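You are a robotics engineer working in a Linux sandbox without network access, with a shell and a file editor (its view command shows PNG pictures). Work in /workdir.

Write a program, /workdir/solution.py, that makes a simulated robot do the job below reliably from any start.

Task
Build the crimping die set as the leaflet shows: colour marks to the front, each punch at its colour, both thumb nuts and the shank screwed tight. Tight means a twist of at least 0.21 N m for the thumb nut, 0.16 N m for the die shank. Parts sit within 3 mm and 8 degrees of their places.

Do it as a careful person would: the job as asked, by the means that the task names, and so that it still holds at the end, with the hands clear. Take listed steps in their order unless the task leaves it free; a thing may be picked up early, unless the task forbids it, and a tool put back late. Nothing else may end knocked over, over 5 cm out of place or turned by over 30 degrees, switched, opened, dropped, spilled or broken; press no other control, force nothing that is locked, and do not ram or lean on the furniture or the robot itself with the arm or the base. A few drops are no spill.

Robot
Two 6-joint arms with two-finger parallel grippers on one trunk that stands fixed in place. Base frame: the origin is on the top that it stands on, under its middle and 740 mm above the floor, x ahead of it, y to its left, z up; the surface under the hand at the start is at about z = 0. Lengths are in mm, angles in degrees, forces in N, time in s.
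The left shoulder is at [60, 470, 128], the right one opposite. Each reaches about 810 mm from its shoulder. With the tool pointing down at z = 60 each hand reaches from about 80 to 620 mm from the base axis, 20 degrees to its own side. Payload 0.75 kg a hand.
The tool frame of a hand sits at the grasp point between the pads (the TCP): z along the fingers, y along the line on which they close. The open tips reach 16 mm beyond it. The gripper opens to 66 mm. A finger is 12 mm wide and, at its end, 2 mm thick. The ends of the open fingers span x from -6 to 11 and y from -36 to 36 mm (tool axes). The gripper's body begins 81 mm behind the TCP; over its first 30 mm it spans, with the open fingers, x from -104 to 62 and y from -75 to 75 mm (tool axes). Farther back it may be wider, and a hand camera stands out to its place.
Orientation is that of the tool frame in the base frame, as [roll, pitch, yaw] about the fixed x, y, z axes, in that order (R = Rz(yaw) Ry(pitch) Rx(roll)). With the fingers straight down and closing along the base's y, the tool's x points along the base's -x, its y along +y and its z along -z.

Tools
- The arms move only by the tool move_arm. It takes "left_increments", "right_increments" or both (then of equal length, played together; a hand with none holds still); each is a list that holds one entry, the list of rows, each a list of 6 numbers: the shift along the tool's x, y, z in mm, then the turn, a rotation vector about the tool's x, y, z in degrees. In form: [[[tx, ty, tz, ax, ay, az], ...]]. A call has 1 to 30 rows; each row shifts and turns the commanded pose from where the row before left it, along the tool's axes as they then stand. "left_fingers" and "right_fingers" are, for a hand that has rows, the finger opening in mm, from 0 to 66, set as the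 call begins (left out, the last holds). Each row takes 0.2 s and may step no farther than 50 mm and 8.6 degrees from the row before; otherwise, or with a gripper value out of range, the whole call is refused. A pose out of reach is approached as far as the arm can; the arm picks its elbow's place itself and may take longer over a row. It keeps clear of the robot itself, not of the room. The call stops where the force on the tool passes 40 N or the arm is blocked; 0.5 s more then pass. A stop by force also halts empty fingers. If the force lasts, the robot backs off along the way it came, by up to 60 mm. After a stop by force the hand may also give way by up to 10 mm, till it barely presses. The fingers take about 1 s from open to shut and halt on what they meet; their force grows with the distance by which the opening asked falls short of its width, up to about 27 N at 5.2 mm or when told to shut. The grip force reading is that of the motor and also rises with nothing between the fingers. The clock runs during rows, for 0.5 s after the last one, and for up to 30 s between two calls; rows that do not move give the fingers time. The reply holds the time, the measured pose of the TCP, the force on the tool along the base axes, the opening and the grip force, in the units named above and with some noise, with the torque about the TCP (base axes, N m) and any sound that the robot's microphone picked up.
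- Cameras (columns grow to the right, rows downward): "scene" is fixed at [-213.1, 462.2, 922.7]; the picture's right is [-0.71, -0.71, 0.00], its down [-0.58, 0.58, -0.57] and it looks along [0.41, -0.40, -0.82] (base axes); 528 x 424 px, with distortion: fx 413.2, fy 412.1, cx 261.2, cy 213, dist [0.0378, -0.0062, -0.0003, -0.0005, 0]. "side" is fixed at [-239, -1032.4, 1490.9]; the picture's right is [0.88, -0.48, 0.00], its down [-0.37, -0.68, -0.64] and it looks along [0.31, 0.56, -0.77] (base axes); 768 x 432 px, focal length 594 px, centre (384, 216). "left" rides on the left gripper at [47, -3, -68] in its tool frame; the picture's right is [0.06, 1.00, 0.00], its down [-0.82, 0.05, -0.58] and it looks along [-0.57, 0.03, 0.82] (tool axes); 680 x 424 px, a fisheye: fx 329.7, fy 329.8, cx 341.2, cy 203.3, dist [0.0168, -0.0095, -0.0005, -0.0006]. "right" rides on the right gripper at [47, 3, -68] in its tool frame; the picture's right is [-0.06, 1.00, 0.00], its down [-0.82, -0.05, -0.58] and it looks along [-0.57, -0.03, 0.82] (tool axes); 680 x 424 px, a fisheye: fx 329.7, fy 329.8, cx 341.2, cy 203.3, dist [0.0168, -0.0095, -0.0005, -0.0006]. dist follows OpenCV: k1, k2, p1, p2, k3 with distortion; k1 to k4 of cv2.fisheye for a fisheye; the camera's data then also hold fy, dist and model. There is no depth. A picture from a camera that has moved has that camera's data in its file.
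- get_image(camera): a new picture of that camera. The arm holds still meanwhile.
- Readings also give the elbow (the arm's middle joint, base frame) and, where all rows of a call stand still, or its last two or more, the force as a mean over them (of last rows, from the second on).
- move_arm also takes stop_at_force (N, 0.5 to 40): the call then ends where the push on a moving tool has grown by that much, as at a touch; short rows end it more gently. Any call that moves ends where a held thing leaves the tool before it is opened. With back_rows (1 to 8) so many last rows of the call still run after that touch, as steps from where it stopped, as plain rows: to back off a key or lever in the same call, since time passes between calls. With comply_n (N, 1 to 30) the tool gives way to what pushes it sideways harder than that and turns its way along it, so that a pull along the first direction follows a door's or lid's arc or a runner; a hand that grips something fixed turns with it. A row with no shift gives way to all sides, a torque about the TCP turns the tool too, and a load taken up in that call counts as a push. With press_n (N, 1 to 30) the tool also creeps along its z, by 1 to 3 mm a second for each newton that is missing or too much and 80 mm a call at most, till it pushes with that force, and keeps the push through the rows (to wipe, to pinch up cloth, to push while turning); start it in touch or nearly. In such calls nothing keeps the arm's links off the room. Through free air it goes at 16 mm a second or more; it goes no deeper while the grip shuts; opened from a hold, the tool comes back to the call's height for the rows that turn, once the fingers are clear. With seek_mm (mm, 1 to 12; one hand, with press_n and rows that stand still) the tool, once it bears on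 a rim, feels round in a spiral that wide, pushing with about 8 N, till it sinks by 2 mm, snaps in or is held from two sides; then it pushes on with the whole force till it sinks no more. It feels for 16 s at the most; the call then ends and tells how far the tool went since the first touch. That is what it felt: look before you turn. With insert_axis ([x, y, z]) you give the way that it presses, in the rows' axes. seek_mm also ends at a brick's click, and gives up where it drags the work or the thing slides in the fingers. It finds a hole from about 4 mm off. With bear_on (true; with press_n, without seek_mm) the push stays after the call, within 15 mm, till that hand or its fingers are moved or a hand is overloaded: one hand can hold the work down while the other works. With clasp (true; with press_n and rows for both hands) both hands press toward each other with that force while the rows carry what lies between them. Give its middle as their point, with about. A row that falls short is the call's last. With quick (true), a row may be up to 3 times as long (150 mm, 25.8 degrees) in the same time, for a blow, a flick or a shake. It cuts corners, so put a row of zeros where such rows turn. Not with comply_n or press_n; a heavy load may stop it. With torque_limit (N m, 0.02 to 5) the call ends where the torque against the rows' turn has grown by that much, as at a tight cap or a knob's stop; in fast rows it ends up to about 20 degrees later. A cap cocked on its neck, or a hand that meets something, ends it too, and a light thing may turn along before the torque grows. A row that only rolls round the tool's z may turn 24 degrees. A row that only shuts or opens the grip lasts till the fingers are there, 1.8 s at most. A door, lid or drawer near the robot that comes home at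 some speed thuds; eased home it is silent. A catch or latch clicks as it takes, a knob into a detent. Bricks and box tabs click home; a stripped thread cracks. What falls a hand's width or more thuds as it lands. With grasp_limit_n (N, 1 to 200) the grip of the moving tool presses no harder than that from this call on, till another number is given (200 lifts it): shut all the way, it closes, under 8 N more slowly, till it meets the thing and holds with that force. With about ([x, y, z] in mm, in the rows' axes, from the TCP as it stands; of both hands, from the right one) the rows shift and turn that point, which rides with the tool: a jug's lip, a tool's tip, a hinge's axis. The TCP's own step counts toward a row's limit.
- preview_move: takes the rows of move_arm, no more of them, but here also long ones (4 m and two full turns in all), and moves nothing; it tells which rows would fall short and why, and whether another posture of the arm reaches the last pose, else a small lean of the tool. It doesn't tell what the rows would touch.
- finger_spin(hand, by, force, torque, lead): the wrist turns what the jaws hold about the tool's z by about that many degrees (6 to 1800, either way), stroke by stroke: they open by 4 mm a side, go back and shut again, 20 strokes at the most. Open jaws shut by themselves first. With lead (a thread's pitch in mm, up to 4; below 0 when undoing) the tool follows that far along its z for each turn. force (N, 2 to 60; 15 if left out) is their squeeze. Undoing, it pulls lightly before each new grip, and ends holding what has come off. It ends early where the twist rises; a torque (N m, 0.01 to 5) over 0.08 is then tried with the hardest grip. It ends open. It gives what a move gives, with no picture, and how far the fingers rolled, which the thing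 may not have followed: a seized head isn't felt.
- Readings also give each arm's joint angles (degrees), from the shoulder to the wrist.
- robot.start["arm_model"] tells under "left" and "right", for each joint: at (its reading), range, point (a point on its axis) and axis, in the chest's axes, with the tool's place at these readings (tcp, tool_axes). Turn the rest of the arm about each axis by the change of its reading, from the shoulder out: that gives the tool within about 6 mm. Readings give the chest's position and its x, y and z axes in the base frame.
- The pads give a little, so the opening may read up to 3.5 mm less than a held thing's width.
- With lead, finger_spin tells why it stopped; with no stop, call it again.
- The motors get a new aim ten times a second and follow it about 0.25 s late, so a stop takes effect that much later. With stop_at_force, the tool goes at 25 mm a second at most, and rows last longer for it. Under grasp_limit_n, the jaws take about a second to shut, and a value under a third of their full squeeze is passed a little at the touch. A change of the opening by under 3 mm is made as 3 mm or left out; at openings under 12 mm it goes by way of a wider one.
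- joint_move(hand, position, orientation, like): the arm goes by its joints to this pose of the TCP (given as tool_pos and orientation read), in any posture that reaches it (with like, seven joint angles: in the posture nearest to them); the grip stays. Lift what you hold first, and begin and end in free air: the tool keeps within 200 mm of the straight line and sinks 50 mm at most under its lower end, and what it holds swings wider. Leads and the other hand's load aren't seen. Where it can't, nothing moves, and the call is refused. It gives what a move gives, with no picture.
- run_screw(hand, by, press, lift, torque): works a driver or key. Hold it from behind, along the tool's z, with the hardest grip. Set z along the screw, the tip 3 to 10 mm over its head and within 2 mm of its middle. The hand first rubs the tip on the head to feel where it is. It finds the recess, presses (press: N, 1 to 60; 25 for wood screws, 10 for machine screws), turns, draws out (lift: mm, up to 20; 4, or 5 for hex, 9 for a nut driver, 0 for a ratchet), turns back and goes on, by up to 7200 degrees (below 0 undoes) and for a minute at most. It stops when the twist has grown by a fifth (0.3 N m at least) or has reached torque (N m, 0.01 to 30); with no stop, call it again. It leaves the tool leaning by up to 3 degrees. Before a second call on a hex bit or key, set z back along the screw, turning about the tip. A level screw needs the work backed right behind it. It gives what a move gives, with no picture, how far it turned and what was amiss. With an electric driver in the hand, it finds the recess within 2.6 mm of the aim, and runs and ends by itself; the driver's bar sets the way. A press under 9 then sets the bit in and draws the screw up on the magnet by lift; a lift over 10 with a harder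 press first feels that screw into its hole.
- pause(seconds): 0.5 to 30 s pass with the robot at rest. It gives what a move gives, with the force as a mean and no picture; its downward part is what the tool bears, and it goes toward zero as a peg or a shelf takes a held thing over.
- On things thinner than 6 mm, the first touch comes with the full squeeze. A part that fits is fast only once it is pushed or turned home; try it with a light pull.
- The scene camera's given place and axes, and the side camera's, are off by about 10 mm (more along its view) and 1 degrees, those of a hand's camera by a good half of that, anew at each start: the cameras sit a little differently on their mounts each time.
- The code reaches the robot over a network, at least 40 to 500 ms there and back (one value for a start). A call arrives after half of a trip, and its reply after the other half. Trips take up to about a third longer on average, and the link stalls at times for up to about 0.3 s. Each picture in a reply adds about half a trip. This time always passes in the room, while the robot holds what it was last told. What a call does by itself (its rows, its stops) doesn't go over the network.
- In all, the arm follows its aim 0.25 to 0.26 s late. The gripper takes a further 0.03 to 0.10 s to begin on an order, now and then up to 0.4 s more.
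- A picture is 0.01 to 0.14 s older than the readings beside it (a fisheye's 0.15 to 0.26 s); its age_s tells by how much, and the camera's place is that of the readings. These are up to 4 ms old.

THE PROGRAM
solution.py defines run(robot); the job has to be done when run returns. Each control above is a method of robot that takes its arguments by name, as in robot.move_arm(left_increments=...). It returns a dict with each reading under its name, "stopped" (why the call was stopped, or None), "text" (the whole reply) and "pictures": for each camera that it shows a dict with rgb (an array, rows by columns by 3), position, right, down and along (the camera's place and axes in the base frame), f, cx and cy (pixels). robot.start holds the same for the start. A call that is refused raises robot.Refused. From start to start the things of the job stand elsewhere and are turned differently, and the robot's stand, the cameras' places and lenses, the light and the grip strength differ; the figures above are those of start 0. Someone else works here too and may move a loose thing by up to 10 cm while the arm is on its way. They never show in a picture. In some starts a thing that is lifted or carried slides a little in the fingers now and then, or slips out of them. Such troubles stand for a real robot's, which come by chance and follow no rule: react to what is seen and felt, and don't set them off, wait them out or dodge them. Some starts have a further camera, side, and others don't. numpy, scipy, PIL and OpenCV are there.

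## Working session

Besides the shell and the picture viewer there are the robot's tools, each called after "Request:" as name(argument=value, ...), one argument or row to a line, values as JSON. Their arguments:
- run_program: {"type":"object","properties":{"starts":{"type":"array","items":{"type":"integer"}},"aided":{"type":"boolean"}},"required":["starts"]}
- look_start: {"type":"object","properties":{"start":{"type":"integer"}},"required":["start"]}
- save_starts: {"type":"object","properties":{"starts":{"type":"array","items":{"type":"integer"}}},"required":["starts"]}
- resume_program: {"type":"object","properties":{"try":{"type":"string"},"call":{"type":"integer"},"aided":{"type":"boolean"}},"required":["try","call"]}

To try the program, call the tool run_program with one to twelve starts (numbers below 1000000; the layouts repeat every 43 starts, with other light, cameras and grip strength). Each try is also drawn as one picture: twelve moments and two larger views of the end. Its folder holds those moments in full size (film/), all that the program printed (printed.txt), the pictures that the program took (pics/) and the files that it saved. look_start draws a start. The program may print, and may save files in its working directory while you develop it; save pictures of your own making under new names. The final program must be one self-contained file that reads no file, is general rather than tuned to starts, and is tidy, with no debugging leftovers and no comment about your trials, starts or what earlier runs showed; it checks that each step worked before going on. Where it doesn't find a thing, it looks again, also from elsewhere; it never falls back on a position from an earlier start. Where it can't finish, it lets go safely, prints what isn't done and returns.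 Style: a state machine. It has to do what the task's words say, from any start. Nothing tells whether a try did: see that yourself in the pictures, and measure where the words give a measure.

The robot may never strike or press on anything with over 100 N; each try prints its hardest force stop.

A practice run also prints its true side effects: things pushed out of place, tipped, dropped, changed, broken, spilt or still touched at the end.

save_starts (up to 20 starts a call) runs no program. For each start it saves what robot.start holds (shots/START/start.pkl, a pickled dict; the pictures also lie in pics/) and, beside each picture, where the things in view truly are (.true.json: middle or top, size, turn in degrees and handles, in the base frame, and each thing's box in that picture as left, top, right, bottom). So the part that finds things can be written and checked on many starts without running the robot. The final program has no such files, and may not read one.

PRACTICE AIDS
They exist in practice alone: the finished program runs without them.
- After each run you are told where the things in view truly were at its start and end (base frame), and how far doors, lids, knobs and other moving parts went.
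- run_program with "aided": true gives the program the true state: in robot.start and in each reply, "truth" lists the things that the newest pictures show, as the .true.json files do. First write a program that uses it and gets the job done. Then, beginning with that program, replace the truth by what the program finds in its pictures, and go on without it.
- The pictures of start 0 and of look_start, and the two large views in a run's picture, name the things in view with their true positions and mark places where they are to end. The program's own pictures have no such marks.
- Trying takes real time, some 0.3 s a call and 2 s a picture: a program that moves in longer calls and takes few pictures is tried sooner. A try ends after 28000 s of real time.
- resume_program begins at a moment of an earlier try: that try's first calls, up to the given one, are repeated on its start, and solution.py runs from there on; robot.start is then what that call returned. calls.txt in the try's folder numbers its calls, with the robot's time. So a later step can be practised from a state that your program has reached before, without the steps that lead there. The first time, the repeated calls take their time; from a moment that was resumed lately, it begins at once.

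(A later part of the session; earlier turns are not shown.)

```bash
cd /workdir && wc -l src/*.py && cat src/9_job.py
```

```text
   150 src/1_geometry.py
   261 src/2_shapes.py
   163 src/3_vision.py
   115 src/3b_colour.py
   126 src/4_parts.py
   219 src/4b_finder.py
   295 src/5_arm.py
   159 src/6_bench.py
   229 src/7_plan.py
   326 src/8_cell.py
    22 src/99_dev.py
   489 src/9_job.py
  2554 total
# ---------------------------------------------------------------- the job

TRIES, RELAYS = 7, 8        # setbacks, and moves by way of the table, allowed within one step of the leaflet
STROKE = 114.0              # how far the wrist turns either way when it screws: as much as one call can watch
SPARE_TORQUE = 0.11         # applied beyond what counts as tight, in N m


class Job:
    """The state machine. Each state is a method that returns the next state, or raises Trouble."""

    def __init__(self, robot):
        self.cell = Cell(robot)
        self.bench = self.cell.bench
        self.step = self.part = self.move = None
        self.seat = None            # the part's pose on the shoe that is aimed at
        self.shoe = None            # the shoe's pose as the working arm last saw it
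        self.setbacks = self.relays = 0
        self.refused = []           # postures that did not work
        self.tight = set()
        self.idle_torque = 0.1      # what the wrist reads while it turns freely

    @property
    def arm(self):
        return self.cell.arm

    def open_steps(self):
        done = [part.step for part in self.bench.parts if part.step]
        return [step for step in STEPS if step not in done or (step.torque and step not in self.tight)]

    def run(self, state):
        while state:
            note(f"== {state.__name__} t={self.arm.t:.0f} calls={CALLS[0]}"); snapshot(self, state)  #D
            try:
                state = state()
            except Trouble as trouble:
                print(f"{state.__name__}: {trouble}")
                note("TROUBLE", trouble); self.troubles = getattr(self, "troubles", 0) + 1  #D
                if self.troubles > STOP_AFTER: break  #D
                self.setbacks += 1
                state = None if state == self.finish else self.recover if self.setbacks <= TRIES else self.finish
        missing = [step.kind.name for step in self.open_steps()]
        print("Not done: " + ", ".join(missing) if missing else "The die set is built.")

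    def survey(self):
        cell, bench = self.cell, self.bench
        views = cell.survey()
        for arm in cell.arms:
            arm.sightings.clear()
            cell.sight_fingers(arm, views)
        bare, seen = bare_table(views + cell.calibrate_on_shoe(views))
        leaflet = find_leaflet(bare, seen)
        if leaflet is not None:
            bench.leaflet = leaflet_shape().moved(leaflet)
        bench.bare, self.shoe = bare, bench.shoe
        bench.update(views)
        note("memory", __import__("resource").getrusage(0).ru_maxrss // 1024)  #D
        pickle.dump((self.bench.shoe, {a.side: a.errors for a in cell.arms}), open("cal.pkl", "wb"))  #D
        return self.choose

    def choose(self):
        """Picks the next part and plans its move; like parts may take each other's seats."""
        steps = sorted(self.open_steps(), key=lambda step: not (self.part and self.part.step is step))
        if not steps:
            return self.finish
        if STOP_AT == len(STEPS) - len(steps): return None  #D
        self.step = steps[0]
        if self.part and self.part.step is self.step:
            return self.return_to_thread
        if self.bench.missing:
            return self.search
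        parts = [part for part in self.bench.loose if part.kind is self.step.kind]
        parts = [part for part in parts if self.bench.by_shoe(part.pose[:3, 3], 8)] or parts
        options = [(self.planner(part, step).plan(), part, step) for part in parts for step in steps if step.kind is part.kind]
        options = [option for option in options if option[0]]
        if not options and (self.refused or not all(part.cramped for part in parts)):
            self.refused.clear()
            for part in parts:
                part.cramped = True
            return self.choose
        options = options or self.clearing(parts)
        if not options:
            raise Trouble(f"no way to move the {self.step.kind.name}")
        self.move, self.part, self.step = min(options, key=lambda option: option[0].cost)
        self.seat = inverse(self.bench.shoe) @ self.move.target
        note("plan", self.part.kind.name, self.part.rest.name, self.part.place[:2, 3], self.move.arm.side, self.move.cost, self.move.rest and self.move.rest.name, self.move.target[:3, 3], self.move.arm.joints_for(self.move.target @ self.move.grasp))  #D
        return self.approach

    def planner(self, part, step, *ignored):
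        return Planner(self.cell.arms, self.bench, part, step, self.refused, ignored)

    def clearing(self, blocked):
        """A move that takes away a neighbour that is in the way of one of the blocked parts, best one that alone is."""
        options = []
        for part in blocked:
            spaces = {other: other.shape.clearance(part.shape.cloud, 90) for other in self.bench.loose if other is not part and other.kind is not RACK}
            near = [other for other, space in spaces.items() if space < 90]
            if near and self.planner(part, self.step, *near).plan():
                options += [(self.planner(part, self.step, other).plan() is None, spaces[other], other, part) for other in near]
        for _, _, other, part in sorted(options, key=lambda option: option[:2]):
            if move := self.planner(other, self.step).put_aside(part):
                return [(move, other, self.step)]
        return []

    def search(self):
        """Looks for a missing part: where it was last known to be, on the shoe, and then over the whole table."""
        part = self.bench.missing[0]
        spots = [] if part.place is None else list(part.place[:2, 3] + ((0, 0), (-90, 0), (0, 110), (90, 0), (0, -110)))
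        spots.insert(1 if spots and self.bench.by_shoe(part.place[:3, 3], 40) else len(spots), None)
        seats = [shift(z=z) @ step.seat for step in self.open_steps() if step.kind is part.kind is self.step.kind
                 for z in np.linspace(0, THREAD_LENGTH, 3 if step.torque else 1)]
        for spot in spots + [(x, side * y) for side in (-1, 1) for x, y in SURVEY_SPOTS]:
            if self.cell.inspect_shoe(part, seats) if spot is None else self.cell.look_for(part, np.r_[spot, 0.0], self.setbacks % 2):
                return self.take_in(part)
        raise Trouble(f"the {part.kind.name} was not found")

    def take_in(self, part):
        """A part that was found may have fallen into a seat that is due."""
        placed = inverse(self.bench.shoe) @ part.pose
        for step in self.open_steps():
            if step.kind is part.kind is self.step.kind and step.holds(placed):
                self.part, self.step, self.seat = part, step, step.seat @ about_z(heading(placed))
                part.step, part.rest, part.place = step, None, shift(z=THREAD_LENGTH * bool(step.torque)) @ self.seat
                return self.choose if step.torque else self.next_step
        return self.choose

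    def next_step(self):
        self.setbacks, self.relays, self.refused = 0, 0, []
        self.arm.aim_known = False
        return self.choose

    def approach(self):
        """Brings the open fingers over the part, and looks twice that it lies as planned."""
        cell, part, move = self.cell, self.part, self.move
        planned, opening = part.pose, spans(part, move.grasp)[1]
        cell.use(move.arm)
        cell.travel(shift(z=HOVER) @ planned @ move.grasp, OPEN)
        if not cell.sight_part(self.arm.look(), part):
            part.rest = None
            raise Trouble(f"the {part.kind.name} is not where it was")
        change = twist(inverse(planned) @ part.pose)
        if norm(change[:3]) > 9 or norm(change[3:]) > 12:
            raise Trouble(f"the {part.kind.name} lies otherwise than planned")
        over = np.vstack(part.shape.corners)[:, 2].max() - apply(part.pose @ move.grasp, TIP)[2] + 4
        self.arm.close_in(shift(z=over + 7) @ part.pose @ move.grasp, tolerance=2, opening=opening)
        if not cell.sight_part(self.arm.look(), part):
            raise Trouble(f"the {part.kind.name} is no longer seen under the fingers")
        self.arm.close_in(shift(z=over) @ part.pose @ move.grasp)
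        return self.grasp

    def refuse(self):
        """Notes that the part could not be taken like this; its place is to be found anew."""
        self.refused.append((self.arm.side, self.arm.joints))
        self.part.rest = None

    def grasp(self):
        arm, part = self.arm, self.part
        width, opening = spans(part, self.move.grasp)
        left = arm.lower(part.pose @ self.move.grasp, lambda left: 6 if left > 8 else 3, force=6)
        if left > 3.5:
            self.refuse()
            raise Trouble(f"the fingers met something beside the {part.kind.name}")
        arm.set_fingers(0)
        note("  gap", arm.friction * 10, arm.gap, width, arm.grip, twist(inverse(part.pose @ self.move.grasp) @ arm.tool))  #D
        if not -4.5 < arm.gap - width < 1.5:
            arm.set_fingers(opening)
            self.refuse()
            raise Trouble(f"the fingers did not close on the {part.kind.name}")
        held = inverse(arm.tool) @ part.pose
        planned = inverse(self.move.grasp)
        planned[[0, 2], 3] = held[[0, 2], 3]
        self.cell.load, self.cell.held, arm.weight = part, planned, part.kind.weight
        part.place, part.rest = part.pose, None
        return self.lift

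    def lift(self):
        if self.part.kind in PUNCHES:
            self.arm.rise(30, step=6)
        else:
            self.arm.rise(8)
        self.cell.get_clear(0)
        self.arm.rise(35)
        self.check_load(self.arm.look())
        return self.set_down if self.move.rest else self.align

    def check_load(self, view):
        if self.arm.gap < 3 or not self.cell.sight_load(view):
            raise Trouble(f"the {self.part.kind.name} is not seen between the fingers")

    def set_down(self):
        """Sets the held part on the table. If it is unclear how it hangs in the fingers, it is then looked for there."""
        cell, arm, part, move = self.cell, self.arm, self.part, self.move
        cell.travel(shift(z=55) @ move.target @ inverse(cell.held))
        if arm.gap < 3:
            raise Trouble(f"the {part.kind.name} has left the fingers")
        seen = cell.sight_load(arm.look())
        goal, middle = move.target @ inverse(cell.held), apply(cell.held, (0, 0, part.kind.height / 2))
        left = arm.lower(shift(z=-4) @ goal, lambda left: 7 if left > 16 and seen else 2.5, force=4, points=middle) - 4
        if left > 8.5 and seen:
            self.bench.rule_out(move.target[:3, 3])
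            raise Trouble(f"the {part.kind.name} met something over the table")
        self.let_go()
        part.rest, part.place, part.cramped = move.rest if seen else None, move.place, False
        self.back_off(50)
        self.relays += 1
        if self.relays > RELAYS:
            raise Trouble(f"the {self.step.kind.name} gets no nearer to its seat")
        return self.choose

    def let_go(self, by=None):
        """Opens the fingers by so much, or as far as there is room."""
        arm, obstacles = self.arm, self.bench.obstacles(self.part)
        arm.weight = 0.0
        arm.relax()
        roomy = (by for by in (26, 21, 16) if obstacles.clearance(apply(arm.tool, gripper_cloud(arm.gap + by)) + (0, 0, 3)) > 3)
        arm.set_fingers(arm.gap + (by or next(roomy, 11)))
        self.cell.load = None

    def back_off(self, height):
        self.arm.rise(16, step=8)
        self.arm.rise(height - 16)

    def seat_tool(self):
        """The tool's pose that would put the held part in its seat."""
        return self.shoe @ self.seat @ inverse(self.cell.held)

    def feet(self):
        """Points of the held part that have to be right for it to go in, in the tool frame."""
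        reach = 0.75 * self.part.kind.shape.bounds[:, 1, 0].max() * bool(self.part.kind.period)
        return apply(self.cell.held, [(-reach, 0, 0), (reach, 0, 0)])

    def sight_shoe(self, view, without=None):
        self.shoe = self.cell.sight_assembly(view, self.shoe, without)
        if self.shoe is None:
            raise Trouble("the shoe is not where it was")

    def sight_seat(self):
        """Takes a picture, and measures in it both the held part and its seat."""
        cell, view = self.cell, self.arm.look()
        self.check_load(view)
        self.sight_shoe(view)
        for host in (part for part in self.bench.parts if part.kind is self.step.host):
            fit = cell.sight_seated(view, self.shoe, host, (0.7, 0.7, 0.7, 0.4, 0.4, 0.5))
            if fit.support > 0.5:
                self.shoe = self.shoe @ fit.pose @ inverse(host.place)

    def peek_at_seat(self, over):
        """A plate hides the shoe from the hand's camera: the seat is measured from either side of it."""
        cell, shoes = self.cell, []
        obstacles, cloud = self.bench.obstacles(), cell.cloud()
        for side in (1, -1):
            back, across = unit(over[:3, 0] * (1, 1, 0)), side * over[:3, 1] * (1, 1, 0)
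            tools = [shift(*a * back + b * across) @ over for a, b in ((55, 65), (25, 65), (55, 45), (0, 60), (90, 45))]
            tool = next((tool for tool in tools if self.arm.room(tool) > 1 and free_space(obstacles, cloud, tool) > 10), None)
            if tool is not None:
                cell.travel(tool)
                self.sight_seat()
                shoes.append(self.shoe)
        if not shoes:
            raise Trouble("there is no room to look past the plate")
        self.shoe = shoes[0] @ untwist(twist(inverse(shoes[0]) @ shoes[-1]) / 2)

    def align(self):
        """Brings the held part over its seat, looking from ever nearer."""
        cell, arm, step = self.cell, self.arm, self.step
        self.shoe = self.bench.shoe
        heights = np.linspace(max(PILLAR_TOP + 8 - step.seat[2, 3], step.entry + 32), step.entry + ENTRY_HOVER, 6)
        height = next((z for z in heights if arm.room(shift(z=z) @ self.seat_tool()) > 1), heights[-1])
        hidden = step.kind in PLATES
        sight = (lambda: self.check_load(arm.look())) if hidden else self.sight_seat
        if hidden:
            self.peek_at_seat(shift(z=min(height, step.entry + 22)) @ self.seat_tool())
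        cell.travel(shift(z=height) @ self.seat_tool())
        if DROP and not getattr(self.part, "dropped", 0) and step.kind not in (PUNCH_PLATE, TOP_PLATE) and STEPS.index(step) in DROP:  #D
            self.part.dropped = 1; r = np.random.default_rng(int(arm.t * 10)); arm.nudge(shift(*r.normal(size=2) * r.choice([4, 25]), 8) @ arm.tool); arm.set_fingers(arm.gap + 12); arm.set_fingers(0); self.troubles = getattr(self, "troubles", 0) - 1; raise Trouble("DROP " + step.kind.name)  #D
        sight()
        arm.close_in(shift(z=max(step.entry + 5, step.snug + 11)) @ self.seat_tool(), self.feet(), tolerance=1.5)
        if step.snug + 13 < step.entry:
            if arm.lower(shift(z=step.snug + 11) @ self.seat_tool(), lambda left: 7, force=5, points=self.feet()) > 4:
                raise Trouble(f"the {step.kind.name} does not go over the pillar's end")
        sight()
        arm.close_in(shift(z=step.snug + (4 if step.kind is PUNCH_PLATE else 2.5)) @ self.seat_tool(), self.feet(), tolerance=0.5)
        return self.insert

    def push_in(self, force):
        """Lowers the held part until it bears on something; gives how far it then is beside its seat and over it."""
        arm, step = self.arm, self.step
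        arm.lower(shift(z=-3) @ self.seat_tool(), lambda left: FINE_STEP if left > step.snug else 3 if left < 11 or step.torque else 7,
                  force=force, points=self.feet(), guided=step.snug - 3)
        self.cell.sight_load(arm.look())
        note("  left", *arm.miss(self.seat_tool(), self.feet()))  #D
        return arm.miss(self.seat_tool(), self.feet())

    def insert(self):
        """Lowers the part into its seat, or onto its thread. Where it sticks, the hand pushes harder or rubs it about.

        The punch plate is rubbed in at once: it would tip in the fingers if only one of its holes found its bush.
        """
        step, left = self.step, 0.0
        home, force = (THREAD_LENGTH + 3.5, 4) if step.torque else (step.drop + 3, 7)
        for rubbing in (step.kind is PUNCH_PLATE, True):
            if rubbing:
                height, radius = (step.snug + 0.5, 3.7) if step.kind in PLATES else (left, 3)
                self.arm.rub(shift(z=height - 4) @ self.seat_tool(), radius)
                note("  rub", *self.arm.miss(self.seat_tool(), self.feet()))  #D
            aside, left = self.push_in(force)
            if home < left < step.snug - 0.3:
                aside, left = self.push_in(force + 4)
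            if left <= home or aside > 5:
                break
        if aside > 5 or left > max(home, min(8, step.snug - 4)):
            raise Trouble(f"the {step.kind.name} sticks {aside:.0f} mm beside its seat and {left:.0f} mm over it")
        return self.start_thread if step.torque else self.release

    def start_thread(self):
        """Gives the part its first turn while it is still pressed onto the stud."""
        arm, part = self.arm, self.part
        arm.roll(min(150, arm.joints[5] + 120), down=0.5, torque_limit=0.2)
        self.let_go(14)
        part.step, part.place = self.step, shift(z=THREAD_LENGTH) @ self.seat
        return self.run_down

    def around_thread(self):
        """The tool's pose in which the fingers lie around the part on its thread, rolled as they are."""
        tool = levelled(self.arm.tool @ about_x(180)) @ about_x(180)
        height = max(self.part.place[2, 3], self.step.seat[2, 3] + 3) + self.part.kind.pinch + TIP[2]
        tool[:3, 3] = apply(self.shoe, np.r_[self.step.seat[:2, 3], height])
        return tool

    def return_to_thread(self):
        """Brings an open hand back to a part that is on its thread but not tight yet."""
        cell, part, move = self.cell, self.part, self.planner(self.part, self.step).rejoin()
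        if not move:
            self.refused.clear()
            raise Trouble(f"no way to reach the {part.kind.name} on its thread")
        cell.use(move.arm)
        self.shoe = self.bench.shoe
        cell.travel(shift(z=part.kind.height + 10) @ move.target @ move.grasp, part.kind.width + 16)
        if not self.sight_thread():
            part.step, part.place = None, move.target
            raise Trouble(f"the {part.kind.name} is not on its thread")
        self.arm.close_in(shift(z=part.kind.height - part.kind.pinch + 6) @ self.around_thread())
        self.arm.lower(self.around_thread(), lambda left: 4, force=5)
        return self.run_down

    def sight_thread(self):
        """Measures how far the part on the thread still is from its seat; tells whether it is seen there."""
        cell, part, view = self.cell, self.part, self.arm.look()
        self.sight_shoe(view, without=part)
        fit = cell.sight_seated(view, self.shoe, part, (0.7, 0.7, 3, 1, 1, 1))
        if fit.support > 0.3:
            part.place = shift(z=np.clip(fit.pose[2, 3] - self.seat[2, 3], 0, THREAD_LENGTH)) @ self.seat
        return fit.support > 0.3

    def regrip(self, angle):
        """Turns the open hand to this angle, centres it on the part and shuts it."""
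        arm, kind = self.arm, self.part.kind
        arm.roll(angle)
        goal = self.around_thread()
        for _ in range(4):
            aside, over = arm.miss(goal, (0, 0, 8))
            if aside < 1 and abs(over) < 1.8:
                break
            arm.nudge(goal)
        if max(np.abs(arm.miss(goal, (0, 0, 8)))) > 4:
            raise Trouble(f"the fingers do not get around the {kind.name}")
        arm.set_fingers(0)
        note("  regrip", *arm.miss(goal, (0, 0, 8)), arm.gap, arm.force)  #D
        if abs(arm.gap - kind.width) > 2.5:
            self.let_go(14)
            raise Trouble(f"the fingers did not close on the {kind.name}")

    def run_down(self):
        """Screws the part down, stroke by stroke, until it starts to resist."""
        arm, part = self.arm, self.part
        for _ in range(16):
            arm.roll(0)
            self.sight_thread()
            self.regrip(-STROKE)
            lead = THREAD_PITCH * STROKE / 180
            free = arm.roll(STROKE, down=lead + 1, torque_limit=0.15)
            note("  stroke", free, arm.joints[5], arm.torque[2], arm.gap, arm.force)  #D
            resisting = not free or arm.torque[2] > self.idle_torque + 0.1
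            if not resisting:
                self.idle_torque = 0.7 * self.idle_torque + 0.3 * arm.torque[2]
            self.let_go(14)
            if resisting:
                return self.tighten
            part.place = shift(z=-lead) @ part.place
        raise Trouble(f"the {part.kind.name} does not come to its seat")

    def twist_up(self):
        """Turns on in small steps, never back, until the twist is safely over what is asked or the fingers slip."""
        arm, gap, twists = self.arm, self.arm.gap, [0.0]
        while max(twists) - 0.15 < twists[-1] < self.step.torque + SPARE_TORQUE and arm.gap > gap - 1.2 and len(twists) < 22:
            arm.roll(arm.aim[5] + 3.5)
            twists.append(arm.torque[2] - self.idle_torque)
        note("  tighten", self.idle_torque, np.array(twists) * 10, gap, arm.gap, arm.force)  #D
        arm.set_fingers(arm.gap + 14)
        arm.relax()
        return max(twists)

    def tighten(self):
        step = self.step
        for angle in (0, 11, -17, 28):
            self.arm.roll(angle)
            self.sight_thread()
            self.regrip(angle)
            reached = self.twist_up()
            if reached < 0.08:
                return self.run_down
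            if self.part.place[2, 3] > self.seat[2, 3] + 4.2:
                raise Trouble(f"the {step.kind.name} jams before its seat")
            if reached > step.torque + 0.75 * SPARE_TORQUE:
                self.tight.add(step)
                self.part.place = self.seat
                self.back_off(45)
                return self.verify
        raise Trouble(f"the fingers slip on the {step.kind.name}")

    def release(self):
        part = self.part
        self.let_go()
        part.step, part.place = self.step, self.seat
        self.back_off(45)
        return self.verify

    def verify(self):
        """Checks that the part sits in its seat: from where the hand is, then also from elsewhere."""
        cell, part, agreeing, expected = self.cell, self.part, 0, 0
        target = apply(self.shoe @ self.seat, (0, 0, part.kind.height / 2))
        for leans in (None, (15, 25), (-12, 0)):
            view = cell.view_of(self.arm, target, (170, 210, 260), leans) if leans else self.arm.look()
            shoe = view and cell.sight_assembly(view, self.bench.shoe, without=part)
            if shoe is not None:
                fit = cell.sight_seated(view, shoe, part, (1.5, 1.5, 3, 3, 3, 3))
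                off = twist(inverse(self.seat) @ fit.pose)
                placed = norm(off[:2]) < 3.2 and -4 < off[2] < (5.5 if self.step.torque else 4) and norm(off[3:]) < 7
                agreeing += fit.support * fit.count * (placed and not cell.is_other_plate(view, part.kind, shoe @ fit.pose))
                expected += fit.count
                if agreeing > 0.45 * expected + 4:
                    self.shoe = shoe
                    return self.next_step
        self.tight.discard(self.step)
        part.step, part.place, self.shoe = None, self.bench.shoe @ self.seat, None
        raise Trouble(f"the {part.kind.name} is not seen in its seat")

    def recover(self):
        """Gets the hand clear after a setback, and works out what is in it."""
        cell, arm, part = self.cell, self.arm, self.part
        if self.bench.bare is None:
            return self.survey
        if "out of reach" in arm.text:
            self.refused.append((arm.side, arm.joints))
        arm.set_fingers(arm.opening)
        if cell.load and arm.gap < 3:
            part.place, cell.load, arm.weight = arm.tool @ cell.held, None, 0.0
            note("LOST", part.kind.name, part.place[:3, 3], apply(inverse(self.bench.shoe), part.place[:3, 3]))  #D
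        cell.get_clear()
        arm.aim_known = False
        if self.shoe is None:
            self.shoe = cell.find_shoe_again()
        if not cell.load:
            return self.choose
        return self.put_down if self.move.rest or (self.setbacks % 3 == 0 and part.kind not in PUNCHES) else self.align

    def put_down(self):
        """Plans to set the held part on the table, so that it can be taken anew."""
        move = self.planner(self.part, self.step).put_down(self.arm, inverse(self.cell.held))
        if not move:
            raise Trouble(f"no place to put the {self.part.kind.name} down")
        self.move = move
        return self.set_down

    def finish(self):
        """Sets down whatever is still in the hand, and takes the hands clear."""
        if self.cell.load:
            try:
                self.cell.get_clear()
                self.put_down()()
            except Trouble:
                self.arm.lower(shift(z=-400) @ self.arm.tool, lambda left: 6, force=4)
                self.let_go()
        self.cell.get_clear()
        self.cell.park()


def run(robot):
    job = Job(robot)
    job.run(job.survey)
```

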